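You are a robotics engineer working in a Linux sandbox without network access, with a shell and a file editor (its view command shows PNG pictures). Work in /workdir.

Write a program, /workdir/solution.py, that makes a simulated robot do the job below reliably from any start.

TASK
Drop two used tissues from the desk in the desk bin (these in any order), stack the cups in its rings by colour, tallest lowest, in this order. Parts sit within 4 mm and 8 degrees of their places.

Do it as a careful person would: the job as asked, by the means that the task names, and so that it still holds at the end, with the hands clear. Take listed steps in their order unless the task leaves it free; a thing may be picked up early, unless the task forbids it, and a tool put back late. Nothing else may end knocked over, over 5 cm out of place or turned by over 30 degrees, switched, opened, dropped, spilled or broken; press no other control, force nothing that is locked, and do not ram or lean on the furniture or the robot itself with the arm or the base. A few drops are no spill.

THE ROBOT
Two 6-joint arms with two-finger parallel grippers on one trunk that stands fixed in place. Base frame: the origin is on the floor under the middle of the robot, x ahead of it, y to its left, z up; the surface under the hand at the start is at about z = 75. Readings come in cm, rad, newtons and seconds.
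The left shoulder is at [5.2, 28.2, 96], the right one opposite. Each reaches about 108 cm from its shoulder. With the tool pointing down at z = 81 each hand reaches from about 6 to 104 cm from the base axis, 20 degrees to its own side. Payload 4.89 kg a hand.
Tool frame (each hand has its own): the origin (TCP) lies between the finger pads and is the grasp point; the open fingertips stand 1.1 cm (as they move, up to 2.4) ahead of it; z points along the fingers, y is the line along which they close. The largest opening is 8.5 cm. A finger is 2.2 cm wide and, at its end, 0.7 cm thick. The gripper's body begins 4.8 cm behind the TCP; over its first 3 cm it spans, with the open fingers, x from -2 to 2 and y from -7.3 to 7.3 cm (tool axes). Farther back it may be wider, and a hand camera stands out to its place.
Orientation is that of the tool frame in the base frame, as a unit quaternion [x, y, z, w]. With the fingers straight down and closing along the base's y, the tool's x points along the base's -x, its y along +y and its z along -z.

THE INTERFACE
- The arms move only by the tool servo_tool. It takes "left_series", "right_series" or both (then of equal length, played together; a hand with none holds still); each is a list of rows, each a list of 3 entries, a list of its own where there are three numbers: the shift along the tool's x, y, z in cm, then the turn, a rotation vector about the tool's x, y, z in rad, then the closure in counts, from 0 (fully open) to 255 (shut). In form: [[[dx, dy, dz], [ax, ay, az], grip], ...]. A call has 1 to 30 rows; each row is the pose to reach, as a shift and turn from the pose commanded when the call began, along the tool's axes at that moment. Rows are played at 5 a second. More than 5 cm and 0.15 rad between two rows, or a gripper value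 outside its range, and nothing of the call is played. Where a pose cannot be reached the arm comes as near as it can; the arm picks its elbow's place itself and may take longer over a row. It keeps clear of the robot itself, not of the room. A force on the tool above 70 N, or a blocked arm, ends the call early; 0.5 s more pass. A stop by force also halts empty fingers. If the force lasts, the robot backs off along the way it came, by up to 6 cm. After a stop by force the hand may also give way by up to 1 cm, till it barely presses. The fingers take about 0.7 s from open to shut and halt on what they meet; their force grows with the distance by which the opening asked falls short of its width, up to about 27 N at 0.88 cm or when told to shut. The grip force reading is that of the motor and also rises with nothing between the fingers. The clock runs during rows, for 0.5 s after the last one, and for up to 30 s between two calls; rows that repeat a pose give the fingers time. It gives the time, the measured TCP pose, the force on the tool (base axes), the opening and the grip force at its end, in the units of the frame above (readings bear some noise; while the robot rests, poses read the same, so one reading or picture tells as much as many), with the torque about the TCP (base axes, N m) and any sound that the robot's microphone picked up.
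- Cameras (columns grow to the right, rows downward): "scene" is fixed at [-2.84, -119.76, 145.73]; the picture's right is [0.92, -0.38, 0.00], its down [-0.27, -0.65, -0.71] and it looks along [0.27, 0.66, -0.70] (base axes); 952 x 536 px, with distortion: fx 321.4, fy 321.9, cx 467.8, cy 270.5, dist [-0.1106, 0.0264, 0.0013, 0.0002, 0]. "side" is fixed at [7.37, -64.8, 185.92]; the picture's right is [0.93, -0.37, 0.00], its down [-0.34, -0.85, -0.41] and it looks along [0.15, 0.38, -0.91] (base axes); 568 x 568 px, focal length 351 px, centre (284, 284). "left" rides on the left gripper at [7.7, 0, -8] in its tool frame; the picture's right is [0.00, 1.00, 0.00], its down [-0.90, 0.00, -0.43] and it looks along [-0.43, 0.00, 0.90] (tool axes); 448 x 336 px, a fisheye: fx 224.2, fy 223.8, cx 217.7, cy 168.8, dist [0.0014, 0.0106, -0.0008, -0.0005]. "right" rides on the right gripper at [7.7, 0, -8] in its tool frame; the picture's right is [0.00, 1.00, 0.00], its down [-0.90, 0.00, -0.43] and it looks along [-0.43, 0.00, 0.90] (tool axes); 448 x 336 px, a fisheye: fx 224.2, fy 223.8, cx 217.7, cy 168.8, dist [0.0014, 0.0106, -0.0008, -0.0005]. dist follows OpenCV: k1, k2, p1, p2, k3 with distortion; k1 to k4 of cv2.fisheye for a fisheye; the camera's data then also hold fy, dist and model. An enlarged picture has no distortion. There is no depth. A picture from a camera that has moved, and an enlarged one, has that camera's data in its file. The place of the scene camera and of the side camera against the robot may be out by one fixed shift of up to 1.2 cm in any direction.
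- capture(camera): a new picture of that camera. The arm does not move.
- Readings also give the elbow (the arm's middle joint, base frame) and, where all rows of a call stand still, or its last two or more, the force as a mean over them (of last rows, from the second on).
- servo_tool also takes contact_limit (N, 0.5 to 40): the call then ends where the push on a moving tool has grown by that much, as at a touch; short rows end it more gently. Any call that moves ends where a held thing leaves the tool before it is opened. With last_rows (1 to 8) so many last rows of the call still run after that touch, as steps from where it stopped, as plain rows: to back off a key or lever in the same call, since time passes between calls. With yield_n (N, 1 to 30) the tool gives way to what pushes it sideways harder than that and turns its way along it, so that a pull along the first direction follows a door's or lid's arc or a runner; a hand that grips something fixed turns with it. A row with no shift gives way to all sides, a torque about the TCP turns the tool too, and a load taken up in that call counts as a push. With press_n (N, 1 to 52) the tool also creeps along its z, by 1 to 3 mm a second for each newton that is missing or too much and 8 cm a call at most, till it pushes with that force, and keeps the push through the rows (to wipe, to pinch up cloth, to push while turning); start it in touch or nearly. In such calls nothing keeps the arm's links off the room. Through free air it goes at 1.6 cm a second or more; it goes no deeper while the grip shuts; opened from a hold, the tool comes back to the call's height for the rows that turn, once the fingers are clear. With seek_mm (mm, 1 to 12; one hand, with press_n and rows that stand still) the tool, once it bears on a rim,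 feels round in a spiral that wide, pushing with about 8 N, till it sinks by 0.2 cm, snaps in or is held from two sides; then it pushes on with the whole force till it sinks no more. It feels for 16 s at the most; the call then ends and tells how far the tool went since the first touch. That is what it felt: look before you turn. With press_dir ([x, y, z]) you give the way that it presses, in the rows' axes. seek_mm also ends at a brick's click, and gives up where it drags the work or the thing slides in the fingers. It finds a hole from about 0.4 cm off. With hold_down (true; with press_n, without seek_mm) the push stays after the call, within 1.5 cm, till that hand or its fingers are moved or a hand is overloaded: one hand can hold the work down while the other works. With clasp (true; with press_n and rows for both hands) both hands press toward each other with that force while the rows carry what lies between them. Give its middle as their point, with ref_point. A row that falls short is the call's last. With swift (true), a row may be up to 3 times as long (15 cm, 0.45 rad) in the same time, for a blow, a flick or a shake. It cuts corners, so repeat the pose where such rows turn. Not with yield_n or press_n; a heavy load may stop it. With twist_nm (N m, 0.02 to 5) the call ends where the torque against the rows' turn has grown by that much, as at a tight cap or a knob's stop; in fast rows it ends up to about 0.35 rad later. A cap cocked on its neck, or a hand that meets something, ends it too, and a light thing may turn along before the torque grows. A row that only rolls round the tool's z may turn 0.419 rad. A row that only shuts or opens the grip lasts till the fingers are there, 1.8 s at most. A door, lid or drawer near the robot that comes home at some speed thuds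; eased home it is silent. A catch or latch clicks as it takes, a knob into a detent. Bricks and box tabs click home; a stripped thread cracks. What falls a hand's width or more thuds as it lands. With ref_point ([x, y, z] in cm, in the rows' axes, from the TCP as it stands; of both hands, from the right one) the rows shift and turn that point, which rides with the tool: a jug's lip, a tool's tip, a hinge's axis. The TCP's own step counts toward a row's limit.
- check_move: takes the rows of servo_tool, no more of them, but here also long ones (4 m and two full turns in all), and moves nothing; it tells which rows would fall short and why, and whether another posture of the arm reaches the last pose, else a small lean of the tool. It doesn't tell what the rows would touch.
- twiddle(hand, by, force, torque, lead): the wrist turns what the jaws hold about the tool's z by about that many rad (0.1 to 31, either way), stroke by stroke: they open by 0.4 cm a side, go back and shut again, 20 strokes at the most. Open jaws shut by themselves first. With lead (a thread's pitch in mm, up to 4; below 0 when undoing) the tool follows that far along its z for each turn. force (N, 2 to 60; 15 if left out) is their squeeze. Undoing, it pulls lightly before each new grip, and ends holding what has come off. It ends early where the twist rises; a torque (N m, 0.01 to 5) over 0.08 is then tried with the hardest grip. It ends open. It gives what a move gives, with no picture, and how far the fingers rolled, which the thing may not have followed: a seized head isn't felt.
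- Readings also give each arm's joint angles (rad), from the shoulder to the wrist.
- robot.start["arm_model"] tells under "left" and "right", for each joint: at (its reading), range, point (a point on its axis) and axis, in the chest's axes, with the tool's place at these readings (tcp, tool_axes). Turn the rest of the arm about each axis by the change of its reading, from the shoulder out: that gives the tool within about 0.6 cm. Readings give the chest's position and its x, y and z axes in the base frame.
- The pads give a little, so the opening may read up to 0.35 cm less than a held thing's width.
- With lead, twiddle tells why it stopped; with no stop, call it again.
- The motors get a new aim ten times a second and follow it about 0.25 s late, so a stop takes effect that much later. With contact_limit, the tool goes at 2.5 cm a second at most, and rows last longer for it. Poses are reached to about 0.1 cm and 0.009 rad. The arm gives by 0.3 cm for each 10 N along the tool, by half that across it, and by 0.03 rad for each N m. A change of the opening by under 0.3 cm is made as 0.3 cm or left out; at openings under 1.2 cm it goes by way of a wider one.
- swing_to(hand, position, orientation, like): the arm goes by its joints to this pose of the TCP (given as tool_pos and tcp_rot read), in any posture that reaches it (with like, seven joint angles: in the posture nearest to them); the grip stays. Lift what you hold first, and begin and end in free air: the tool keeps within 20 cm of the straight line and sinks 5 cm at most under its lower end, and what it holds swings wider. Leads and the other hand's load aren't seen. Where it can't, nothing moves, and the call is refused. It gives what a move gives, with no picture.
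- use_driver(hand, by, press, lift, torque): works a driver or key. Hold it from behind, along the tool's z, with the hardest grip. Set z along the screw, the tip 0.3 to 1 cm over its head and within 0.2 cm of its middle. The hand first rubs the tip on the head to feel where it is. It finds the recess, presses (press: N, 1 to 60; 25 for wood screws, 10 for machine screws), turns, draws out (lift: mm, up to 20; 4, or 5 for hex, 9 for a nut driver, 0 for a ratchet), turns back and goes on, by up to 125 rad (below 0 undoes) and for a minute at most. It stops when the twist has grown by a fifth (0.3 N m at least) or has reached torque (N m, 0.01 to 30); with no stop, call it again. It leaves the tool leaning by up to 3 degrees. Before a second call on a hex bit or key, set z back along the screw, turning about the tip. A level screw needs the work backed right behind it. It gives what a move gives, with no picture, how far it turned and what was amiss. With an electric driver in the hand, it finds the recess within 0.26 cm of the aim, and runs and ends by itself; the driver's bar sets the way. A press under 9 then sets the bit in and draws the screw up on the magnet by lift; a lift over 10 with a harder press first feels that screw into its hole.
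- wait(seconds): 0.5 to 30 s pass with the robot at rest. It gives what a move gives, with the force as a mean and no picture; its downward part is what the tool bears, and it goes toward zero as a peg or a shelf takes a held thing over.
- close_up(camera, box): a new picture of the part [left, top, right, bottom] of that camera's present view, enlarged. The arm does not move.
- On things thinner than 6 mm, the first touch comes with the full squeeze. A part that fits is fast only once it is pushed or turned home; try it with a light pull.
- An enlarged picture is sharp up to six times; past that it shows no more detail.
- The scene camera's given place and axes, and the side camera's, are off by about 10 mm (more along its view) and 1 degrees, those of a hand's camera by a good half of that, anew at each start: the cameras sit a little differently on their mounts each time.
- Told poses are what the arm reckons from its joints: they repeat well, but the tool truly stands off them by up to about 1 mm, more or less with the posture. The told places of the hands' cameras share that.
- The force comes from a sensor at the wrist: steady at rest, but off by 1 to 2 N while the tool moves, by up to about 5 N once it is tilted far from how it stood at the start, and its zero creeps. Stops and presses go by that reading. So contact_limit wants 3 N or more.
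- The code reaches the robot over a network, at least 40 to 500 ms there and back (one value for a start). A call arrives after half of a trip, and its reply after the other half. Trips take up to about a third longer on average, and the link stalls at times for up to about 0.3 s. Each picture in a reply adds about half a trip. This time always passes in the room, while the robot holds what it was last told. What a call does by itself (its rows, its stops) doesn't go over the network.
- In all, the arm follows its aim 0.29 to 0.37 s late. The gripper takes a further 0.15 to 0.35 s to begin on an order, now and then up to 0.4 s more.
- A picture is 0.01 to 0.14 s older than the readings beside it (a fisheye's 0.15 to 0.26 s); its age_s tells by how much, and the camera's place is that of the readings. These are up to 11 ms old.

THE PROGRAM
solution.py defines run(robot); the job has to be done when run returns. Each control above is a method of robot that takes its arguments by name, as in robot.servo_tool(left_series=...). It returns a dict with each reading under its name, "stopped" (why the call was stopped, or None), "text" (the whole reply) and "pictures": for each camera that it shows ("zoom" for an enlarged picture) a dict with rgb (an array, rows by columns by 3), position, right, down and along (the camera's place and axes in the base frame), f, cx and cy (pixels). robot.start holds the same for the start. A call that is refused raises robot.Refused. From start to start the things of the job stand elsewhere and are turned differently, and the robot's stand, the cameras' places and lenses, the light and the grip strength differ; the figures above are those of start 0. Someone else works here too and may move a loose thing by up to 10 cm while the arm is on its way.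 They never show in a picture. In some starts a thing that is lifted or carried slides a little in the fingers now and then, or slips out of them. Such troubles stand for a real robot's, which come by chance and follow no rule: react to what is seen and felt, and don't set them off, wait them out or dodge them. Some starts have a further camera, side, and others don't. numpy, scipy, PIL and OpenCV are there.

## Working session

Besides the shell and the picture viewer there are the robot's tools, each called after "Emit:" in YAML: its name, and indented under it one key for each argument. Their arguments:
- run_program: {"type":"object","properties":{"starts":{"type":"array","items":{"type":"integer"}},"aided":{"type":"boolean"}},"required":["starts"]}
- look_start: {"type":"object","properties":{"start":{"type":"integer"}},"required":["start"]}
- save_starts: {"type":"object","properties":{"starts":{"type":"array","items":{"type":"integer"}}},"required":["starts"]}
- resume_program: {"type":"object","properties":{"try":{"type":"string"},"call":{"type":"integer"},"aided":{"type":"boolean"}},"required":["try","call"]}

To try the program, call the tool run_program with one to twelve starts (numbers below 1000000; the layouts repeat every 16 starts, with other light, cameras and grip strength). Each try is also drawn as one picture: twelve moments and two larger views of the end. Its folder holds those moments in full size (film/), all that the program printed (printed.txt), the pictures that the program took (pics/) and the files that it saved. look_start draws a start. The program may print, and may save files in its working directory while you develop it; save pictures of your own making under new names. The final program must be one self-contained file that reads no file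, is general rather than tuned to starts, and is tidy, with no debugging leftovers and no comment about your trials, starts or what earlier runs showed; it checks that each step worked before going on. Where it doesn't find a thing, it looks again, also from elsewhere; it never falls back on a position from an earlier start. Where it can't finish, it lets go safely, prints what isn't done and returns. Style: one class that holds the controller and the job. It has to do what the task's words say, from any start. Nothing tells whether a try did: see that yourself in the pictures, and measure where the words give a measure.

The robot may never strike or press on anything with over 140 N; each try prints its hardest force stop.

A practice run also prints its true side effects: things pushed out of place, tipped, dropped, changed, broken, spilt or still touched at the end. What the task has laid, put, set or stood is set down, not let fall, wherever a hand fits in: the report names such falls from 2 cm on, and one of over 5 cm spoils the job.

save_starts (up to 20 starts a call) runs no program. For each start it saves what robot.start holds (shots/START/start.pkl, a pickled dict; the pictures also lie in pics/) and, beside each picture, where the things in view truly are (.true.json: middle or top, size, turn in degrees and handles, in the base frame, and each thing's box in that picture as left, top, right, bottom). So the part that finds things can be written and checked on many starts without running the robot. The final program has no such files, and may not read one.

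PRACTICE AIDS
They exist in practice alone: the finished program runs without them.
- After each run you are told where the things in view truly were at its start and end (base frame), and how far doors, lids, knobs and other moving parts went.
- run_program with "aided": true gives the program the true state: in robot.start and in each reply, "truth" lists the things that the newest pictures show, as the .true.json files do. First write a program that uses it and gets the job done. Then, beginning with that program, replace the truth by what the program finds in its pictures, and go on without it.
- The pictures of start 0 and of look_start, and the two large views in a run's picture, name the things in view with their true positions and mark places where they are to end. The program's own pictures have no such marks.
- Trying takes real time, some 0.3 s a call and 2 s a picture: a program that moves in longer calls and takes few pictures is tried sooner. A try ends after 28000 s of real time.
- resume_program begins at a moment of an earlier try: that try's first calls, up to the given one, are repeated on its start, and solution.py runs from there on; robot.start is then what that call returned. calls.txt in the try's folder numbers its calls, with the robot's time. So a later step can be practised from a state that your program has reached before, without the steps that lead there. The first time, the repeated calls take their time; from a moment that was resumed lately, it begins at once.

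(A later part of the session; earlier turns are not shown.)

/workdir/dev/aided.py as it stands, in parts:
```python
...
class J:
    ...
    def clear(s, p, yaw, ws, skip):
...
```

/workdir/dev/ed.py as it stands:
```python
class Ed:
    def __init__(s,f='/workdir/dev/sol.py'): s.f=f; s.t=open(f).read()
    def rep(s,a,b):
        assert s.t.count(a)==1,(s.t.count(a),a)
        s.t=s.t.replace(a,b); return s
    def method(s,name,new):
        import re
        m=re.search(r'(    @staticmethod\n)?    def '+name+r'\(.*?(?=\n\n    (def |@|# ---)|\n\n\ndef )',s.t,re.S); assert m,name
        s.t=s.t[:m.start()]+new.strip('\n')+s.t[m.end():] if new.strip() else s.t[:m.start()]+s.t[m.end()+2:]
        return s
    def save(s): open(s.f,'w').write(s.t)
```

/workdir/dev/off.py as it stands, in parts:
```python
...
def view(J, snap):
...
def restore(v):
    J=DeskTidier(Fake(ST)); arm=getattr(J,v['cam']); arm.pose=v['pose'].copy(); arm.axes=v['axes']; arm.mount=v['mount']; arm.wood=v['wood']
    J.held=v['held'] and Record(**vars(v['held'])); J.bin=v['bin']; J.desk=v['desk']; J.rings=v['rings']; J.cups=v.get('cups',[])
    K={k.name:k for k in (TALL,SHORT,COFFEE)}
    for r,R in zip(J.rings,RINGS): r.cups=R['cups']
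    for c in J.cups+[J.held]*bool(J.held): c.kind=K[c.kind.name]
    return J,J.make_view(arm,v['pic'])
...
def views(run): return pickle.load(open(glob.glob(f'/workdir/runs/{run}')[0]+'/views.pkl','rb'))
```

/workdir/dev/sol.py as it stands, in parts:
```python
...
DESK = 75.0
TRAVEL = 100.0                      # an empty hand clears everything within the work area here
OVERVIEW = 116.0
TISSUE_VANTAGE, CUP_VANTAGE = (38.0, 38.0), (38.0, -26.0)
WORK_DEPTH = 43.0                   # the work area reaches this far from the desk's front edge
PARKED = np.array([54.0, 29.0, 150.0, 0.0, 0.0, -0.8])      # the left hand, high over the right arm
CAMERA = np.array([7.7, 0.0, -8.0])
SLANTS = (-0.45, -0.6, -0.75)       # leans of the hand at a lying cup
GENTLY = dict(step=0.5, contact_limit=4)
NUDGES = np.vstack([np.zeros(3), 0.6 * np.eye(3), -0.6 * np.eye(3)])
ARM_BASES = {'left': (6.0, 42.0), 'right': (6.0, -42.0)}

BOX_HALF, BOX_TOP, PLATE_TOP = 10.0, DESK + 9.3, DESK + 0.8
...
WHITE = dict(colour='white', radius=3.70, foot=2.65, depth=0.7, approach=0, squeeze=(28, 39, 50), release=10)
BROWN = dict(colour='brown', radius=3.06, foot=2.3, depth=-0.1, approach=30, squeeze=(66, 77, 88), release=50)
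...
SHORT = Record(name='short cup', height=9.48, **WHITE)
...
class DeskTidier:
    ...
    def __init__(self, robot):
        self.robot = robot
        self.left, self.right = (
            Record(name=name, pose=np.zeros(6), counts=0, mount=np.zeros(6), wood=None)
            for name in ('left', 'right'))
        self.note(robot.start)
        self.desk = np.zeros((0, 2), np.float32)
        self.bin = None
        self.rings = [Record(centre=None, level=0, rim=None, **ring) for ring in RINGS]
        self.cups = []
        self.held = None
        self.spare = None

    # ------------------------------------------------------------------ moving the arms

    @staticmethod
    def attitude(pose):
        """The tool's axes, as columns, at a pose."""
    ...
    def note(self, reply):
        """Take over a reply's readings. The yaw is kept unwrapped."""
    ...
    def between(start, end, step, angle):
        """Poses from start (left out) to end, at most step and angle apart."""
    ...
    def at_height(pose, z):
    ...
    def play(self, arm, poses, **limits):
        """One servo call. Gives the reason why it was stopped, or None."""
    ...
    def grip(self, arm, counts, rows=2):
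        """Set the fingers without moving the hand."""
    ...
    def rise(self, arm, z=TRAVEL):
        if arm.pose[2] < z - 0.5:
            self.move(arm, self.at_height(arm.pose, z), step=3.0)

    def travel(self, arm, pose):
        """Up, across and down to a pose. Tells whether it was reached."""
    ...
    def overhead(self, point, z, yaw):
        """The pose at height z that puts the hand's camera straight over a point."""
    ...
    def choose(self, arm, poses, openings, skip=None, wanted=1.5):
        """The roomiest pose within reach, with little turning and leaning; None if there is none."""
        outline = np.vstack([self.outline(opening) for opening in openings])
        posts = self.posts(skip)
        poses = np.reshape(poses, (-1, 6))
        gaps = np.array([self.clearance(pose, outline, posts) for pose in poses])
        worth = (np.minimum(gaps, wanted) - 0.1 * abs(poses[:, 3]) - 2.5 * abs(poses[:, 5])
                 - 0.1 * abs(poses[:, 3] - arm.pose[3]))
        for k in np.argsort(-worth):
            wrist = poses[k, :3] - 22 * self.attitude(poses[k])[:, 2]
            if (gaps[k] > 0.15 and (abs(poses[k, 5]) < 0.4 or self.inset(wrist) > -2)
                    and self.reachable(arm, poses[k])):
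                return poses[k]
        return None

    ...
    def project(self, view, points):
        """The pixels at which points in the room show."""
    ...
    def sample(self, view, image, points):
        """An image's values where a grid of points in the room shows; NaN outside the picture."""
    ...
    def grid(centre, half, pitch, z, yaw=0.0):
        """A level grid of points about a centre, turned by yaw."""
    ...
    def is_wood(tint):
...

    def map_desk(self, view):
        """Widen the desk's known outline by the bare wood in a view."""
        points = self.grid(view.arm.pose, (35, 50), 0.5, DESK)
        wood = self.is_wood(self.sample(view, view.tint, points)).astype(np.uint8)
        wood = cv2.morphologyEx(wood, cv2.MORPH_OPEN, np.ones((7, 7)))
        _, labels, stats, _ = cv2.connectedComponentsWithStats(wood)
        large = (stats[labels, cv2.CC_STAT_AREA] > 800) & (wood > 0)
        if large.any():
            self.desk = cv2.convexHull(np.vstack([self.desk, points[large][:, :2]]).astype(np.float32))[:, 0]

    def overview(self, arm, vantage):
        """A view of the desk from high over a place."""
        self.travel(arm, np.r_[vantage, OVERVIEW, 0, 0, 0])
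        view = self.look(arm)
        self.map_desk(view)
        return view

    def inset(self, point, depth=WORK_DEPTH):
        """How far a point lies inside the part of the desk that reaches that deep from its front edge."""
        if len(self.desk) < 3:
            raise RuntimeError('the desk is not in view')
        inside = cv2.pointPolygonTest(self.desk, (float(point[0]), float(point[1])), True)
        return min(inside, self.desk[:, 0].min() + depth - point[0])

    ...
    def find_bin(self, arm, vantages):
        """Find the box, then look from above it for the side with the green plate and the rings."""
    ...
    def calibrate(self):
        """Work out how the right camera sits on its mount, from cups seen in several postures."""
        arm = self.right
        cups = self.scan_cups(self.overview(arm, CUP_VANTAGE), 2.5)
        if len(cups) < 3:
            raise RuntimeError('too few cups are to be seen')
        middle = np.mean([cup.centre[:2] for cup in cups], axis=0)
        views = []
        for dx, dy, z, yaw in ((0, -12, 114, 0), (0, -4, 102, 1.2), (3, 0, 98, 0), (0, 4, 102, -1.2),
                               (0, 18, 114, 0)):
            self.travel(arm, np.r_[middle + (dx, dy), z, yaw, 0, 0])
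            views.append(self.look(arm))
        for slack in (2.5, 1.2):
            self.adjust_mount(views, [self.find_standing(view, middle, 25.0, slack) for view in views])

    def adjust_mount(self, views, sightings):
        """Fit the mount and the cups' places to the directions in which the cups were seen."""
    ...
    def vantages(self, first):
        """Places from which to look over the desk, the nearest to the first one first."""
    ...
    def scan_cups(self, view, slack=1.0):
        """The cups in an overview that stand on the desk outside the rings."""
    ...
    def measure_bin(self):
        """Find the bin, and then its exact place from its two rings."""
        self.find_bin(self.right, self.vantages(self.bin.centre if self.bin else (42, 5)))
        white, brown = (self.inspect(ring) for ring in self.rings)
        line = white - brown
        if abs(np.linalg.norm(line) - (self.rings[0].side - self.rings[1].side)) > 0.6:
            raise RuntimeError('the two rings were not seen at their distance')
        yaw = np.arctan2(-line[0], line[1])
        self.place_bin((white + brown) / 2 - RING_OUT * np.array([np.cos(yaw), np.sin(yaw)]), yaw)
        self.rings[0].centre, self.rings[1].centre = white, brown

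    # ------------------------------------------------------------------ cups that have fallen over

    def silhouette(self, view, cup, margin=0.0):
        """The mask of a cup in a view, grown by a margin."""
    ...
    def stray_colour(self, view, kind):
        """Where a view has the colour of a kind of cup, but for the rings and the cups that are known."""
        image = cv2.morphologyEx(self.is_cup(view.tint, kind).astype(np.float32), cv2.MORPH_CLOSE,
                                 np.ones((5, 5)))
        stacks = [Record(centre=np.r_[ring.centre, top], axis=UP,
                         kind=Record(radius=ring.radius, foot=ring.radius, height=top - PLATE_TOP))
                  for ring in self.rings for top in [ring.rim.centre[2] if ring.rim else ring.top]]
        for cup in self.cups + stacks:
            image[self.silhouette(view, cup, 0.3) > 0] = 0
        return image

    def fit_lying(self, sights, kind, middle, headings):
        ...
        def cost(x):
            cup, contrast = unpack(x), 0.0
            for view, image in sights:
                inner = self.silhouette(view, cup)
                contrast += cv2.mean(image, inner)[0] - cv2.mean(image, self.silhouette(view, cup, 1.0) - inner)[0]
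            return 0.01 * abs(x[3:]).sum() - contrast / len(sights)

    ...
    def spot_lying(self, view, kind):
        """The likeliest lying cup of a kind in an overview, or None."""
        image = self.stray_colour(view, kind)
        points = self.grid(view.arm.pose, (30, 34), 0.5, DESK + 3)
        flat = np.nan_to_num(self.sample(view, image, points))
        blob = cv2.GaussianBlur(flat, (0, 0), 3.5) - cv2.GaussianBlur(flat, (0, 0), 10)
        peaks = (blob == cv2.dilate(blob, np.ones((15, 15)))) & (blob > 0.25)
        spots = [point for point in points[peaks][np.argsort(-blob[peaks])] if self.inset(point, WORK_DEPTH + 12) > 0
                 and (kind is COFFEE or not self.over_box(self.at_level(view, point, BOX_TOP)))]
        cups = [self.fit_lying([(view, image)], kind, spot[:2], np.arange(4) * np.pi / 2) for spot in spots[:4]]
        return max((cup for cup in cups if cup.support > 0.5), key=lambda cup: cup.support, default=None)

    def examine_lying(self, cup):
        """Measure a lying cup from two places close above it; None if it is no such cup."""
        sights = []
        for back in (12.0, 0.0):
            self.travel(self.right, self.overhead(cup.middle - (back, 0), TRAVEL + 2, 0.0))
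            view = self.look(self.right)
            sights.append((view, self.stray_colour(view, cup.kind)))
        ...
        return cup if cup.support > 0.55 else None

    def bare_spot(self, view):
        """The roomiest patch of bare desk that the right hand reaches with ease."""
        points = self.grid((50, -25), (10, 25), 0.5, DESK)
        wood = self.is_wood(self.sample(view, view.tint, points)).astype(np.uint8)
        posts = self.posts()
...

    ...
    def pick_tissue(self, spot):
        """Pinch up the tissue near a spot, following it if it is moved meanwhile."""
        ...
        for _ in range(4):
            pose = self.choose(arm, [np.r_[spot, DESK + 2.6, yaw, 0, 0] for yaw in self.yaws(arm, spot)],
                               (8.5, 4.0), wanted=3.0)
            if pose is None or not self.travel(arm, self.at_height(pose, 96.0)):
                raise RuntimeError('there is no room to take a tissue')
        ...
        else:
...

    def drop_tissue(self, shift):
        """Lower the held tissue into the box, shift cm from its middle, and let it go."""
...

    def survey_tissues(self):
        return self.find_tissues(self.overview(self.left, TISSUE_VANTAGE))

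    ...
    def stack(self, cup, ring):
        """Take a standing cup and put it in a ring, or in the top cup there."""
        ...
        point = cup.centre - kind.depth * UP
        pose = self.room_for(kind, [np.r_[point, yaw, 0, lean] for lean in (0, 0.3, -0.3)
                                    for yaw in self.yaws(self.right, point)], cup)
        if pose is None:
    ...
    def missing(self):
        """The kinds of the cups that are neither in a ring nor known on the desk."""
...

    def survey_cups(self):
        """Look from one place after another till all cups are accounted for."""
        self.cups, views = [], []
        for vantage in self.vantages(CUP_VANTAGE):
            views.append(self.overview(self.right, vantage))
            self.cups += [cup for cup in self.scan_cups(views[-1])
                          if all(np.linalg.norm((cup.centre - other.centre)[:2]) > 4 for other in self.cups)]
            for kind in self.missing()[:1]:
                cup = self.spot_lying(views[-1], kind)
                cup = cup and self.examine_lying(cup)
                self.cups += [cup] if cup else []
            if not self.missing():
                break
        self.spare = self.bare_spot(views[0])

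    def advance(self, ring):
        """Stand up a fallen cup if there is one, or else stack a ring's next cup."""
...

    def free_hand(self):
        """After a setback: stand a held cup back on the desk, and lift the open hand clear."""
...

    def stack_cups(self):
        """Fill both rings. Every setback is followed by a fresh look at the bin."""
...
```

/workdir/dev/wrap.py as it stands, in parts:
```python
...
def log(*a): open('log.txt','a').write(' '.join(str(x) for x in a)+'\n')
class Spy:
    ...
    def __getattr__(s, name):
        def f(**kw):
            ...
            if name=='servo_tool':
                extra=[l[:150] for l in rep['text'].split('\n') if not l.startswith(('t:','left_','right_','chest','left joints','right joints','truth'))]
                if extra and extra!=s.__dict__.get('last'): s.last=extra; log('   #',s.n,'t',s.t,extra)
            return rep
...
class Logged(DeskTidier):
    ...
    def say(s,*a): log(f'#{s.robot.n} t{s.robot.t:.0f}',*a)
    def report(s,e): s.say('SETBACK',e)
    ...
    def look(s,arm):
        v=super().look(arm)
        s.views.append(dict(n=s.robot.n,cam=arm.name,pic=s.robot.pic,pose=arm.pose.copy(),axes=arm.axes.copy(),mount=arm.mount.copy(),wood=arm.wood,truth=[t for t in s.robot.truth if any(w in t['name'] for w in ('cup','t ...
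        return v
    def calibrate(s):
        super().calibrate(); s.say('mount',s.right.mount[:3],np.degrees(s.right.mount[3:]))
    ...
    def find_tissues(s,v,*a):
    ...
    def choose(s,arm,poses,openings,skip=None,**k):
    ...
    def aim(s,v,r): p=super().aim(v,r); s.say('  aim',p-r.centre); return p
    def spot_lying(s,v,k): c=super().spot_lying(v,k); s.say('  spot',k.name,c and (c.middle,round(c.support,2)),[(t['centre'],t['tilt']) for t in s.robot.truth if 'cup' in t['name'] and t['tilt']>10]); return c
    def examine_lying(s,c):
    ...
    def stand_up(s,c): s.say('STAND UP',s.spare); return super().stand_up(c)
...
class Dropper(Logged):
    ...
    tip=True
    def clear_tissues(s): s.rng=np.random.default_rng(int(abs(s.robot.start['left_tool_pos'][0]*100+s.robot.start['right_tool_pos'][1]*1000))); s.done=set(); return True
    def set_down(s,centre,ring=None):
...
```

View /workdir/v/m.png

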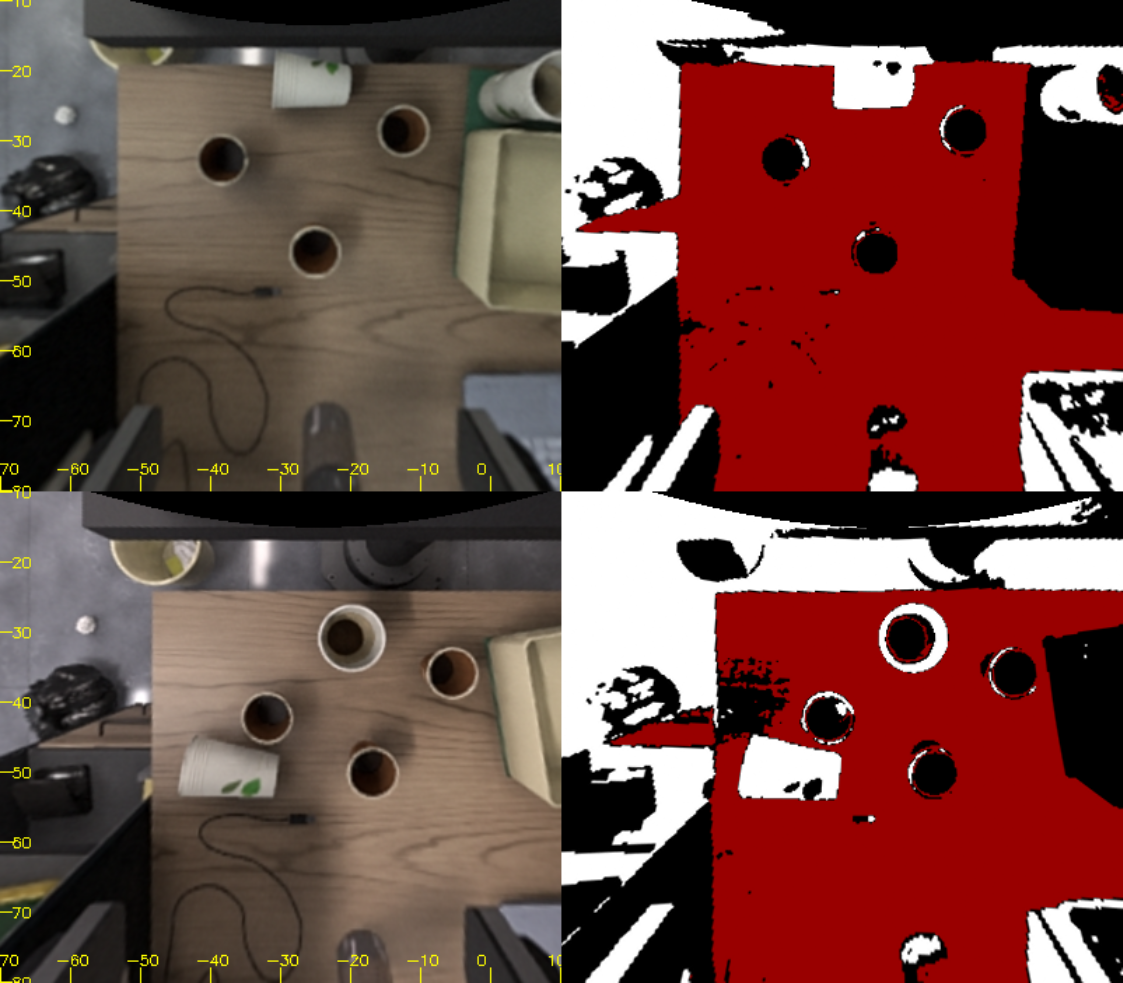

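```bash
cd /workdir/dev && cat > e3.py <<'E'
from ed import Ed
e=Ed()
e.rep("import re\n","import re\nfrom contextlib import suppress\n")
e.rep('''ARM_BASES = {'left': (6.0, 42.0), 'right': (6.0, -42.0)}
''','''ARM_BASE = np.array([6.0, 42.0])    # of the left arm; the right one is its mirror image
WRIST_BACK, WRIST_LINK, FOREARM_OUT = 24.2, 10.0, 13.3
# What flanks the desk: how far beyond its side edge, and from how far behind its front edge on.
FLANKS = {'left': (3.5, -50.0), 'right': (0.5, 27.0)}
''')
e.rep('''            Record(name=name, pose=np.zeros(6), counts=0, mount=np.zeros(6), wood=None)
            for name in ('left', 'right'))
        self.note(robot.start)
        self.desk = np.zeros((0, 2), np.float32)
''','''            Record(name=name, side=side, pose=np.zeros(6), counts=0, mount=np.zeros(6), wood=None, edge=None)
            for name, side in (('left', 1), ('right', -1)))
        self.note(robot.start)
        self.knocks = 0
        self.front = None
''')
e.method('move','''
    def move(self, arm, *poses, step=3.0, **limits):
        """Go through the poses, clear of what flanks the desk. Tells whether the last one was reached."""
        line, path = [arm.pose], [arm.pose]
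        for pose in poses:
            line += self.between(line[-1], pose, step, 0.12)
        for pose in line[1:]:
            pose = pose.copy()
            while self.overreach(arm, pose) > 0:
                pose[1] -= 0.25 * arm.side
            path += self.between(path[-1], pose, step + 0.3, 0.13)
        while len(path) > 1:
            start, part, path = path[0], path[1:23], path[22:]
            stopped = self.play(arm, part + part[-1:] * (1 if len(path) > 1 else 2), **limits)
            if stopped and ('blocked' in stopped or 'passed its limit' in stopped):
                self.knocks += 1
                self.play(arm, self.between(arm.pose, start, 2.0, 0.06)[:4])
                raise RuntimeError(f'the {arm.name} arm met something')
            if stopped:
                self.note(self.robot.wait(seconds=0.5))
            miss = part[-1] - arm.pose
            if np.linalg.norm(miss[:3]) > 0.5 or abs(miss[3:]).sum() > 0.03:
                return False
        return True
''')
e.rep("self.move(arm, self.at_height(arm.pose, z), step=3.0)","self.move(arm, self.at_height(arm.pose, z))")
e.method('yaws','''
    @staticmethod
    def yaws(arm, point, span=2.6):
        """The yaws that the wrist's range allows at a point."""
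        way = point[:2] - ARM_BASE * (1, arm.side)
        return np.arctan2(way[1], way[0]) + 0.25 * arm.side + np.linspace(-span, span, 53)
''')
e.rep('''    @staticmethod
    def outline(opening):''','''    def overreach(self, arm, pose):
        """How far the hand, or the forearm that rides outboard of it, is in what flanks the desk."""
        if arm.edge is None:
            return -np.inf
        axes = self.attitude(pose)
        wrist = pose[:3] - WRIST_BACK * axes[:, 2]
        way = wrist[:2] - ARM_BASE * (1, arm.side)
        pan = np.arctan2(way[1], way[0]) + arm.side * np.arcsin(min(FOREARM_OUT / np.linalg.norm(way), 1))
        outboard = arm.side * np.array([-np.sin(pan), np.cos(pan), 0])
        link = arm.side * np.cross(outboard, axes[:, 2])
        forearm = wrist + WRIST_LINK * link / np.linalg.norm(link) + FOREARM_OUT * outboard
        hand = pose[:3] + np.array([CAMERA, (0, 5, -5), (0, -5, -5), (0, 3, 0), (0, -3, 0)]) @ axes.T
        balls = [(forearm, 6.0), (wrist, 6.0)] + [(point, 2.6) for point in hand]
        beyond, behind = FLANKS[arm.name]
        return max(min(arm.side * (point[1] - arm.edge) - beyond, point[0] - self.front - behind) + radius
                   for point, radius in balls)

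    @staticmethod
    def outline(opening):''')
e.rep("poses = np.reshape(poses, (-1, 6))","poses = np.reshape([pose for pose in poses if self.overreach(arm, pose) < -0.7], (-1, 6))")
e.rep("poses[k, :3] - 22 * self","poses[k, :3] - WRIST_BACK * self")
e.rep("self.inset(wrist) > -2)","wrist[0] < self.front + WORK_DEPTH + 2)")
e.method('map_desk','''
    def map_desk(self, view):
        """Find the desk's front edge, and its edge on the side of the view's arm, where the wood ends."""
        arm = view.arm
        points = self.grid(arm.pose, (30, 45), 0.5, DESK)[:, ::arm.side]
        wood = self.is_wood(self.sample(view, view.tint, points))
        starts = (wood[2:] & ~wood[:-2])[:55, 40:120].mean(1)
        row = starts.argmax() + 1
        ends = (wood[:, :-2] & ~wood[:, 2:])[row + 2:row + 62, 105:].mean(0)
        if starts.max() < 0.3 or ends.max() < 0.3:
            raise RuntimeError("the desk's edges are not to be seen")
        self.front, arm.edge = points[row, 0, 0], points[0, 106 + ends.argmax(), 1]
''')
e.rep('''        view = self.look(arm)
        self.map_desk(view)
        return view
''','''        view = self.look(arm)
        if arm.edge is None:
            self.map_desk(view)
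        return view
''')
e.method('inset','''
    def inset(self, point, depth=WORK_DEPTH):
        """How far a point lies inside the part of the desk that reaches that deep from its front edge."""
        sides = [arm.side * (arm.edge - point[1]) for arm in (self.left, self.right) if arm.edge is not None]
        return min(point[0] - self.front, self.front + depth - point[0], *sides)
''')
e.rep('''        stacks = [Record(''','''        corners = np.array([[self.front, self.right.edge, DESK], [self.front, self.right.edge + 120, DESK],
                            [self.front + 60, self.right.edge + 120, DESK], [self.front + 60, self.right.edge, DESK]])
        border = np.vstack([np.linspace(a, b, 30) for a, b in zip(corners, np.roll(corners, 1, 0))])
        image *= cv2.fillPoly(np.full_like(image, 0.4), [self.project(view, border).astype(np.int32)], 1.0)
        stacks = [Record(''')
e.rep('''                inner = self.silhouette(view, cup)
                contrast += cv2.mean(image, inner)[0] - cv2.mean(image, self.silhouette(view, cup, 1.0) - inner)[0]
''','''                inner, outer = (self.silhouette(view, cup, margin) for margin in (0.05, 1.0))
                contrast += cv2.mean(image, inner)[0] - cv2.mean(image, outer - inner)[0]
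''')
e.rep('"""The likeliest lying cup of a kind in an overview, or None."""','"""What looks like a lying cup of a kind in an overview, the likeliest first."""')
e.rep("return max((cup for cup in cups if cup.support > 0.5), key=lambda cup: cup.support, default=None)","return sorted((cup for cup in cups if cup.support > 0.5), key=lambda cup: -cup.support)")
e.rep('''        for back in (12.0, 0.0):
            self.travel(self.right, self.overhead(cup.middle - (back, 0), TRAVEL + 2, 0.0))
''','''        for shift in ((-6.0, 12.0), (0.0, 0.0)):
            over = np.maximum(cup.middle + shift, (26.0, -np.inf))
            self.travel(self.right, self.overhead(over, TRAVEL + 2, 0.0))
''')
e.rep("points = self.grid((50, -25), (10, 25), 0.5, DESK)","points = self.grid((max(self.front + 25, 49), self.right.edge + 33), (10, 22), 0.5, DESK)")
e.method('survey_cups','''
    def survey_cups(self):
        """Look from one place after another till all cups are accounted for."""
        self.cups, views, examined = [], [], []
        for vantage in self.vantages(CUP_VANTAGE):
            views.append(self.overview(self.right, vantage))
            self.cups += [cup for cup in self.scan_cups(views[-1])
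                          if all(np.linalg.norm((cup.centre - other.centre)[:2]) > 4 for other in self.cups)]
            for cup in [cup for kind in self.missing()[:1] for cup in self.spot_lying(views[-1], kind)]:
                if cup.kind in self.missing() and all(np.linalg.norm(cup.middle - p) > 3 for p in examined):
                    examined.append(cup.middle)
                    self.cups += filter(None, [self.examine_lying(cup)])
            if not self.missing():
                break
        self.spare = self.bare_spot(views[0])
''')
e.rep("for lean in (0, 0.3, -0.3)\n","for lean in LEANS\n")
e.rep("SLANTS = (","LEANS = (0.0, 0.3, -0.3, 0.55, -0.55)\nSLANTS = (")
e.rep('''            pose = self.choose(arm, [np.r_[spot, DESK + 2.6, yaw, 0, 0] for yaw in self.yaws(arm, spot)],
                               (8.5, 4.0), wanted=3.0)
''','''            poses = [np.r_[spot, DESK + 2.6, yaw, 0, lean] for lean in LEANS[:3] for yaw in self.yaws(arm, spot)]
            pose = self.choose(arm, poses, (8.5, 4.0), wanted=3.0)
''')
e.save()
w=Ed('/workdir/dev/wrap.py')
w.rep("desk=s.desk,","desk=(s.front,s.left.edge,s.right.edge),")
w.rep("c and (c.middle,round(c.support,2))","[(k.middle.round(1).tolist(),round(float(k.support),2)) for k in c]")
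w.rep("'left joints','right joints','truth'))]","'left joints','right joints','truth','hardest','stops so far'))]")
w.rep("if extra and extra!=","extra=[l[:90] for l in extra]\n                if extra and extra!=")
w.rep("    def calibrate(s):","    def map_desk(s,v): super().map_desk(v); s.say('desk',s.front,v.arm.edge)\n    def calibrate(s):")
w.save()
o=Ed('/workdir/dev/off.py')
o.rep("J.desk=v['desk'];","(J.front,J.left.edge,J.right.edge)=v['desk'] if isinstance(v['desk'],tuple) else (None,)*3;")
o.save()
E
python3 e3.py && cat > o16.py <<'E'
from off import *
import os
for run in sorted(os.listdir('/workdir/runs')):
    if not os.path.exists(f'/workdir/runs/{run}/views.pkl'): continue
    out=[]
    for cam,van in (('left',(38,38)),('right',(38,-26))):
        vs=[v for v in views(run) if v['cam']==cam and np.linalg.norm(v['pose'][:3]-(*van,116))<1][:1]
        for v in vs:
            J,w=restore(v)
            try: J.map_desk(w); out.append((cam,round(J.front,1),round(w.arm.edge,1)))
            except RuntimeError as e: out.append(e)
    print(run,[tuple(map(str,o)) for o in out])
J.front,J.right.edge=24,-48
for p in ([55.8,-37.6,86.7,.33,.16,.63],[55.8,-37.6,86.7,0,0,0],[40.7,-31.1,81,0,0,0],[54,-44,116,0,0,0],[47.7,-41.3,78.6,1.43,0,0]): print(p,round(J.overreach(J.right,np.array(p,float)),1))
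for v in views('013_start6'):
    if v['n'] in (111,175):
        J,w=restore(v); J.map_desk(w); print([(c.middle,round(c.support,2)) for c in J.spot_lying(w,SHORT)], J.bare_spot(w))
E
python3 o16.py
```

```text
010_start20 [('left', '29.0', '58.5'), ('right', '28.5', '-62.5')]
011_start20 [('left', '29.0', '58.5'), ('right', '28.4', '-62.6')]
012_start18 [('left', '28.5', '57.0'), ('right', '28.0', '-63.5')]
012_start19 [('left', '19.0', '62.0'), ('right', '18.5', '-56.5')]
012_start20 [('left', '29.0', '58.5'), ('right', '28.5', '-62.5')]
012_start23 [('left', '24.0', '63.0'), ('right', '23.5', '-58.0')]
013_start1 [('right', '24.0', '-48.5')]
013_start6 [('right', '20.0', '-53.0')]
[55.8, -37.6, 86.7, 0.33, 0.16, 0.63] 0.3
[55.8, -37.6, 86.7, 0, 0, 0] -1.4
[40.7, -31.1, 81, 0, 0, 0] -9.8
[54, -44, 116, 0, 0, 0] 3.1
[47.7, -41.3, 78.6, 1.43, 0, 0] -1.2
[(array([ 22.31, -25.71]), np.float64(0.72)), (array([72.73, -2.25]), np.float64(0.52))] [ 40.   -31.09]
[(array([ 22.23, -25.67]), np.float64(0.74)), (array([68.93, -0.12]), np.float64(0.5))] [ 40.   -31.11]
```

```bash
cd /workdir/dev && cat > e4.py <<'E'
from ed import Ed
e=Ed()
e.rep("'right': (0.5, 27.0)","'right': (-1.5, 27.0)")
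e.rep("        self.held = None\n        self.spare = None\n","        self.held = None\n        self.spare = None\n        self.dropped = 0\n        self.calibrated = self.measured = False\n")
e.method('survey_tissues','')
e.method('clear_tissues','''
    def clear_tissue(self):
        """Drop one more tissue in the bin. Tells whether none was left on the desk."""
        arm = self.left
        if self.bin is None:
            self.find_bin(arm, [TISSUE_VANTAGE, (42, 18), (52, 8)])
        tissues = self.find_tissues(self.overview(arm, TISSUE_VANTAGE))
        if tissues:
            self.pick_tissue(tissues[0])
            self.drop_tissue(1.5 if self.dropped else -1.5)
            self.dropped += 1
        return not tissues

    def free_left(self):
        """After a setback: lift the open hand clear, and forget where the bin was."""
        self.bin = None
        self.grip(self.left, 0, rows=4)
        self.rise(self.left)
''')
e.method('advance','''
    def fill(self, ring):
        """Stand up a ring's next cup if it has fallen, or else stack it. Tells whether the ring was full."""
        if not self.calibrated:
            self.calibrate()
        if not self.measured:
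            self.measure_bin()
        if ring.level >= len(ring.cups):
            return True
        self.survey_cups()
        kind = ring.cups[ring.level]
        cups = [cup for cup in self.cups if cup.kind is kind]
        if not cups:
            raise RuntimeError(f'no {kind.name} is to be seen')
        cup = min(cups, key=lambda cup: (cup.axis[2], np.linalg.norm(cup.centre[:2] - self.bin.centre)))
        if cup.axis[2] < 0.999:
            self.stand_up(cup)
        else:
            self.stack(cup, ring)
        return False
''')
e.method('free_hand','''
    def free_right(self):
        """After a setback: stand a held cup on the desk and lift the open hand clear."""
        arm, self.measured = self.right, False
        if self.held is not None:
            with suppress(RuntimeError):
                self.set_down(self.held.home)
        self.held = None
        self.grip(arm, BROWN['approach'] if arm.counts > WHITE['squeeze'][-1] else 0, rows=4)
        self.rise(arm)
''')
e.method('stack_cups','')
e.rep("for view in views])\n","for view in views])\n        self.calibrated = True\n")
e.rep("self.rings[1].centre = white, brown\n","self.rings[1].centre = white, brown\n        self.measured = True\n")
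e.method('run','''
    def persist(self, step, recover, tries):
        """Repeat a step till it tells that nothing is left to do. Tells whether it came to that."""
        for _ in range(tries):
            if self.knocks >= 3:
                break
            try:
                if step():
                    return True
            except (RuntimeError, self.robot.Refused) as setback:
                self.report(setback)
                with suppress(RuntimeError, self.robot.Refused):
                    recover()
        return False

    def tidy_tissues(self):
        self.persist(lambda: self.travel(self.right, np.r_[CUP_VANTAGE, OVERVIEW, 0, 0, 0]), self.free_right, 2)
        return self.persist(self.clear_tissue, self.free_left, 10) and self.dropped >= 2

    def run(self):
        undone = []
        if not self.tidy_tissues():
            undone.append('the tissues are not both in the bin')
        self.persist(lambda: self.travel(self.left, PARKED), self.free_left, 2)
        for ring in self.rings:
            if not self.persist(lambda: self.fill(ring), self.free_right, len(ring.cups) + 10):
                undone.append(f'the {ring.colour} ring holds {ring.level} of its {len(ring.cups)} cups')
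        with suppress(RuntimeError, self.robot.Refused):
            self.rise(self.right, OVERVIEW)
        print('Not done: ' + '; '.join(undone) + '.' if undone else 'Done.')
''')
e.save()
w=Ed('/workdir/dev/wrap.py'); w.rep("def clear_tissues(s)","def tidy_tissues(s)"); w.save()
E
python3 e4.py && python3 -c "import wrap"; cat > lg.sh <<'E'
#!/bin/bash
grep -v "  held\|bin err\|  ring\|give\|  aim\|mount\|desk \|thud\|on purpose\|tissues \[" /workdir/runs/$1/log.txt | sed 's/np.float64//g; s/  */ /g' | cut -c1-${2:-130}
E
chmod +x lg.sh
```

```text
(no output)
```

Emit:
run_program:
  starts: [1,6]
  aided: true

```text
start 1: the program ran to its end; ended at 787 s after 423 calls; force stops 0; side effects: none; picture: runs/014_start1/film.png
truly, at the start (base frame, cm): used tissue middle [37.9, 41.3, 76.1], its own corners [[29.7, 49.1, 75.0], [33.8, 39.2, 77.0], [44.5, 34.6, 78.5], [42.5, 44.7, 78.3]], 69% lying open; desk bin middle [38.2, 15.2, 79.6], turned 99.0 degrees; used tissue middle [39.0, 59.4, 76.1], its own corners [[33.3, 63.0, 79.3], [33.0, 52.5, 75.2], [46.3, 53.8, 78.4], [46.3, 67.1, 75.0]], 75% lying open; tall used paper cup middle [48.5, -8.5, 80.8], turned 132.0 degrees; short used paper cup middle [30.6, -20.9, 79.8], turned -17.0 degrees; used coffee cup middle [35.1, -7.9, 78.0], turned -77.0 degrees; used coffee cup middle [47.7, -18.7, 78.0], turned -94.0 degrees; used coffee cup middle [40.7, -31.1, 78.0], turned -117.0 degrees; bottle cap middle [75.5, -18.7, 94.0], turned -90.0 degrees; large notebook middle [62.5, 37.1, 75.2], turned -118.0 degrees; large notebook cover middle [63.8, 37.3, 75.5], turned to -0.0 degrees (shut 0.0, open 175.0); drinking bottle middle [75.5, -18.5, 84.5], turned -90.0 degrees
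truly, at the end (base frame, cm): used tissue middle [37.9, 41.3, 76.1], its own corners [[29.7, 49.1, 75.0], [33.8, 39.2, 77.0], [44.5, 34.6, 78.5], [42.5, 44.7, 78.3]], 69% lying open; desk bin middle [38.2, 15.2, 79.6], turned 99.0 degrees; used tissue middle [39.0, 59.4, 76.1], its own corners [[33.3, 63.0, 79.3], [33.0, 52.5, 75.2], [46.3, 53.8, 78.4], [46.3, 67.1, 75.0]], 75% lying open; tall used paper cup middle [31.6, 25.4, 81.6], turned -126.0 degrees; short used paper cup middle [51.3, -23.6, 78.1], turned -144.0 degrees; used coffee cup middle [41.5, 27.0, 78.8], turned -76.0 degrees; used coffee cup middle [41.5, 27.0, 81.1], turned -8.0 degrees; used coffee cup middle [41.5, 27.0, 83.5], turned -164.0 degrees
truly, parts that move: large notebook cover turns from 0 (shut) to 175 (open) degrees: -0 at the start, -0 to -0 on the way, -0 at the end; click pad slides from 0 (shut) to 1 (open) mm: -0 at the start, -0 to -0 on the way, -0 at the end; ctrl key slides from 0 (shut) to 1 (open) mm: -0 at the start, -0 to -0 on the way, -0 at the end; earbud case lid turns from 0 (shut) to 105 (open) degrees: -0 at the start, -0 to -0 on the way, -0 at the end; space key slides from 0 (shut) to 1 (open) mm: -0 at the start, -0 to -0 on the way, -0 at the end; shift key slides from 0 (shut) to 1 (open) mm: -0 at the start, -0 to -0 on the way, -0 at the end; lock key slides from 0 (shut) to 1 (open) mm: -0 at the start, -0 to -0 on the way, -0 at the end; fn key slides from 0 (shut) to 1 (open) mm: -0 at the start, -0 to -0 on the way, -0 at the end
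Not done: the white ring holds 1 of its 2 cups.

start 6: the program ran to its end; ended at 1705 s after 932 calls; force stops 0; side effects: none; picture: runs/014_start6/film.png
truly, at the start (base frame, cm): used tissue middle [32.9, 36.3, 76.1], its own corners [[24.7, 44.1, 75.0], [28.8, 34.2, 77.0], [39.5, 29.6, 78.5], [37.5, 39.7, 78.3]], 69% lying open; desk bin middle [35.4, 5.5, 79.6], turned 175.0 degrees; used tissue middle [34.0, 54.4, 76.1], its own corners [[28.3, 58.0, 79.3], [28.0, 47.5, 75.2], [41.3, 48.8, 78.4], [41.3, 62.1, 75.0]], 75% lying open; tall used paper cup middle [44.9, -14.4, 80.8], turned -63.0 degrees; short used paper cup middle [26.1, -26.8, 79.8], turned -74.0 degrees; used coffee cup middle [28.8, -14.1, 78.0], turned -115.0 degrees; used coffee cup middle [43.7, -24.9, 78.0], turned -98.0 degrees; used coffee cup middle [32.3, -37.0, 78.0], turned -74.0 degrees; bottle cap middle [70.5, -23.7, 94.0], turned -90.0 degrees; drinking bottle middle [70.5, -23.5, 84.5], turned -90.0 degrees; forward arrow key middle [72.1, -2.0, 76.6], slid to -0.0 (shut 0.0, open 0.1); down arrow key middle [72.1, -0.1, 76.6], slid to -0.0 (shut 0.0, open 0.1); up arrow key middle [72.1, 1.7, 76.6], slid to -0.0 (shut 0.0, open 0.1); charging plug middle [51.5, -31.9, 75.4], turned 90.0 degrees; second shift key middle [73.9, 1.0, 76.6], slid to -0.0 (shut 0.0, open 0.1); wipes lid middle [72.2, 57.0, 82.5], turned to 170.0 degrees (shut 0.0, open 150.0)
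truly, at the end (base frame, cm): used tissue middle [32.9, 36.3, 76.1], its own corners [[24.7, 44.1, 75.0], [28.8, 34.2, 77.0], [39.5, 29.6, 78.5], [37.5, 39.7, 78.3]], 69% lying open; desk bin middle [35.4, 5.5, 79.6], turned 175.0 degrees; used tissue middle [34.0, 54.4, 76.1], its own corners [[28.3, 58.0, 79.3], [28.0, 47.5, 75.2], [41.3, 48.8, 78.4], [41.3, 62.1, 75.0]], 75% lying open; tall used paper cup middle [39.9, -11.1, 80.8], turned -36.0 degrees; short used paper cup middle [26.1, -26.8, 79.8], turned -74.0 degrees; used coffee cup middle [24.8, 11.3, 78.8], turned -93.0 degrees; used coffee cup middle [24.8, 11.3, 81.3], turned -144.0 degrees; used coffee cup middle [24.8, 11.3, 83.5], turned -76.0 degrees
truly, parts that move: forward arrow key slides from 0 (shut) to 1 (open) mm: -0 at the start, -0 to -0 on the way, -0 at the end; down arrow key slides from 0 (shut) to 1 (open) mm: -0 at the start, -0 to -0 on the way, -0 at the end; up arrow key slides from 0 (shut) to 1 (open) mm: -0 at the start, -0 to -0 on the way, -0 at the end; second shift key slides from 0 (shut) to 1 (open) mm: -0 at the start, -0 to -0 on the way, -0 at the end; wipes lid turns from 0 (shut) to 150 (open) degrees: 170 at the start, 170 to 170 on the way, 170 at the end; back arrow key slides from 0 (shut) to 1 (open) mm: -0 at the start, -0 to -0 on the way, -0 at the end; click pad slides from 0 (shut) to 1 (open) mm: -0 at the start, -0 to -0 on the way, -0 at the end; large notebook cover turns from 0 (shut) to 175 (open) degrees: -0 at the start, -0 to -0 on the way, -0 at the end
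Not done: the white ring holds 0 of its 2 cups.
```

```bash
cd /workdir; ls; ls runs | tail -8; wc -l dev/sol.py; cat dev/wrap.py; cat dev/lg.sh; cat solution.py
```

```text
dev
pics
runs
shots
solution.py
start0
v
012_start18
012_start19
012_start20
012_start23
013_start1
013_start6
014_start1
014_start6
1104 dev/sol.py
import sys; sys.path.insert(0,'/workdir/dev')
import pickle, time, traceback, numpy as np
import sol
from sol import *
np.set_printoptions(suppress=True, linewidth=200, precision=2)
def log(*a): open('log.txt','a').write(' '.join(str(x) for x in a)+'\n')
class Spy:
    def __init__(s, r): s.r=r; s.start=r.start; s.Refused=r.Refused; s.n=0; s.t=r.start.get('t',0); s.truth=r.start.get('truth',[]); s.st=dict(r.start); s.snaps=[]
    def __getattr__(s, name):
        def f(**kw):
            s.n+=1
            try: rep=getattr(s.r,name)(**kw)
            except Exception as e: log('REFUSED',name,e); raise
            if name=='capture':
                s.truth=rep.get('truth',[]); s.pic=rep['pictures'][kw['camera']]
            if 't' in rep: s.t=rep['t']; s.st=rep
            if name=='servo_tool':
                extra=[l[:150] for l in rep['text'].split('\n') if not l.startswith(('t:','left_','right_','chest','left joints','right joints','truth','hardest','stops so far'))]
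                extra=[l[:90] for l in extra]
                if extra and extra!=s.__dict__.get('last'): s.last=extra; log('   #',s.n,'t',s.t,extra)
            return rep
        return f
class Logged(DeskTidier):
    def __init__(s, robot):
        super().__init__(Spy(robot)); s.views=[]
    def say(s,*a): log(f'#{s.robot.n} t{s.robot.t:.0f}',*a)
    def report(s,e): s.say('SETBACK',e)
    def true(s,word,near):
        T=[t for t in s.robot.truth if word in t['name']]
        return min(T,key=lambda t:np.linalg.norm(np.array(t['centre'])-near)) if T else None
    def look(s,arm):
        v=super().look(arm)
        s.views.append(dict(n=s.robot.n,cam=arm.name,pic=s.robot.pic,pose=arm.pose.copy(),axes=arm.axes.copy(),mount=arm.mount.copy(),wood=arm.wood,truth=[t for t in s.robot.truth if any(w in t['name'] for w in ('cup','tissue','bin'))],by=[f.name for f in traceback.extract_stack()[-4:-1] if 'sol' in f.filename][-1:],held=s.held and Record(**vars(s.held)),bin=s.bin,desk=(s.front,s.left.edge,s.right.edge),cups=[Record(**vars(c)) for c in s.cups],rings=[Record(**vars(r)) for r in s.rings]))
        return v
    def map_desk(s,v): super().map_desk(v); s.say('desk',s.front,v.arm.edge)
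    def calibrate(s):
        super().calibrate(); s.say('mount',s.right.mount[:3],np.degrees(s.right.mount[3:]))
    def place_bin(s,c,yaw):
        super().place_bin(c,yaw); t=s.true('desk bin',0)
        if t:
            a=np.radians(t['yaw']); s.say('bin err',c-np.array(t['centre'][:2])+4.4*np.array([np.cos(a),np.sin(a)]),round((np.degrees(yaw)-t['yaw']+180)%360-180,1))
    def find_tissues(s,v,*a):
        r=super().find_tissues(v,*a); s.say('tissues',np.array(r).round(1).tolist(),'true',[t['centre'] for t in s.robot.truth if 'tissue' in t['name']]); return r
    def see_held(s,v):
        super().see_held(v); h=s.held; a=s.right; c=a.pose[:3]+a.axes@h.centre; n=a.axes@h.axis; mid=c-n*(h.kind.height-.12)/2; t=s.true('cup',mid)
        s.say('  held',h.centre,np.degrees(h.axis[:2]).round(1),'z',round(a.pose[2],1),'open',a.opening,a.squeeze,*(('err',mid-t['centre'],'tilt',round(np.degrees(np.arccos(n[2])),1),t['tilt']) if t else ()))
    def choose(s,arm,poses,openings,skip=None,**k):
        p=super().choose(arm,poses,openings,skip,**k)
        if p is not None: s.say('  pose',p[:3].round(1),np.degrees(p[3:]).round(),'gap',round(s.clearance(p,np.vstack([s.outline(o) for o in openings]),s.posts(skip)),2))
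        return p
    def take(s,cup,spot): s.say('TAKE',cup.kind.name,cup.centre); super().take(cup,spot); s.say('  give',round(s.held.give,2))
    def aim(s,v,r): p=super().aim(v,r); s.say('  aim',p-r.centre); return p
    def spot_lying(s,v,k): c=super().spot_lying(v,k); s.say('  spot',k.name,[(k.middle.round(1).tolist(),round(float(k.support),2)) for k in c],[(t['centre'],t['tilt']) for t in s.robot.truth if 'cup' in t['name'] and t['tilt']>10]); return c
    def examine_lying(s,c):
        c=super().examine_lying(c)
        if c: m=c.centre-c.axis*c.kind.height/2; t=s.true('cup',m); s.say('  lying',m,'head',round(np.degrees(c.heading)%360),'tilt',round(np.degrees(np.arccos(c.axis[2]))),round(c.support,2),*(('err',m-t['centre'],t['tilt']) if t else ()))
        else: s.say('  lying None')
        return c
    def turn_round(s,c): s.say('TURN ROUND',s.spare); return super().turn_round(c)
    def stand_up(s,c): s.say('STAND UP',s.spare); return super().stand_up(c)
    def read_ring(s,v,r):
        p=super().read_ring(v,r); s.say('  ring',r.colour,'level',r.level,p-r.centre,r.rim and round(r.rim.centre[2],2)); return p
    def run(s):
        t0=time.process_time()
        try: super().run()
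        except Exception: log(traceback.format_exc()); print('CRASH')
        s.say('END cpu',round(time.process_time()-t0)); pickle.dump(s.views,open('views.pkl','wb'))

class Dropper(Logged):
    """practice only: lets cups fall on purpose, to exercise the recovery"""
    tip=True
    def tidy_tissues(s): s.rng=np.random.default_rng(int(abs(s.robot.start['left_tool_pos'][0]*100+s.robot.start['right_tool_pos'][1]*1000))); s.done=set(); return True
    def set_down(s,centre,ring=None):
        key=ring and (ring.colour,ring.level)
        if ring and key not in s.done and key!=('brown',2):
            s.done.add(key); arm=s.right; f=s.rng.uniform(0,.7) if s.tip else s.rng.uniform(.5,1.05); kind=s.held.kind
            xy=arm.pose[:2]*(1-f)+ring.centre*f
            if s.tip:
                xy=s.spare*(1-f)+ring.centre*f
                while s.over_box(xy,7) or s.inset(xy)<6: xy=xy*.9+s.spare*.1
                s.move(arm,s.at_height(arm.pose,100.),step=2); s.move(arm,np.r_[xy,100,s.rng.uniform(-2,2),0,.8*s.rng.choice([-1,1])]); s.move(arm,s.at_height(arm.pose,DESK+kind.height+8))
            else: s.carry(np.r_[xy+s.rng.normal(0,.5,2),max(ring.rim.centre[2] if ring.rim else 0,ring.top)*(f>.85)+3.5+kind.height,arm.pose[3:]],ring)
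            s.say('DROP',kind.name,arm.pose[:3]); s.grip(arm,0,rows=5); s.held=None; raise RuntimeError('dropped on purpose')
        return super().set_down(centre,ring)
#!/bin/bash
grep -v "  held\|bin err\|  ring\|give\|  aim\|mount\|desk \|thud\|on purpose\|tissues \[" /workdir/runs/$1/log.txt | sed 's/np.float64//g; s/  */ /g' | cut -c1-${2:-130}
import sys; sys.path.insert(0,'/workdir/dev')
from wrap import Logged, Dropper
def run(robot): Dropper(robot).run()
```

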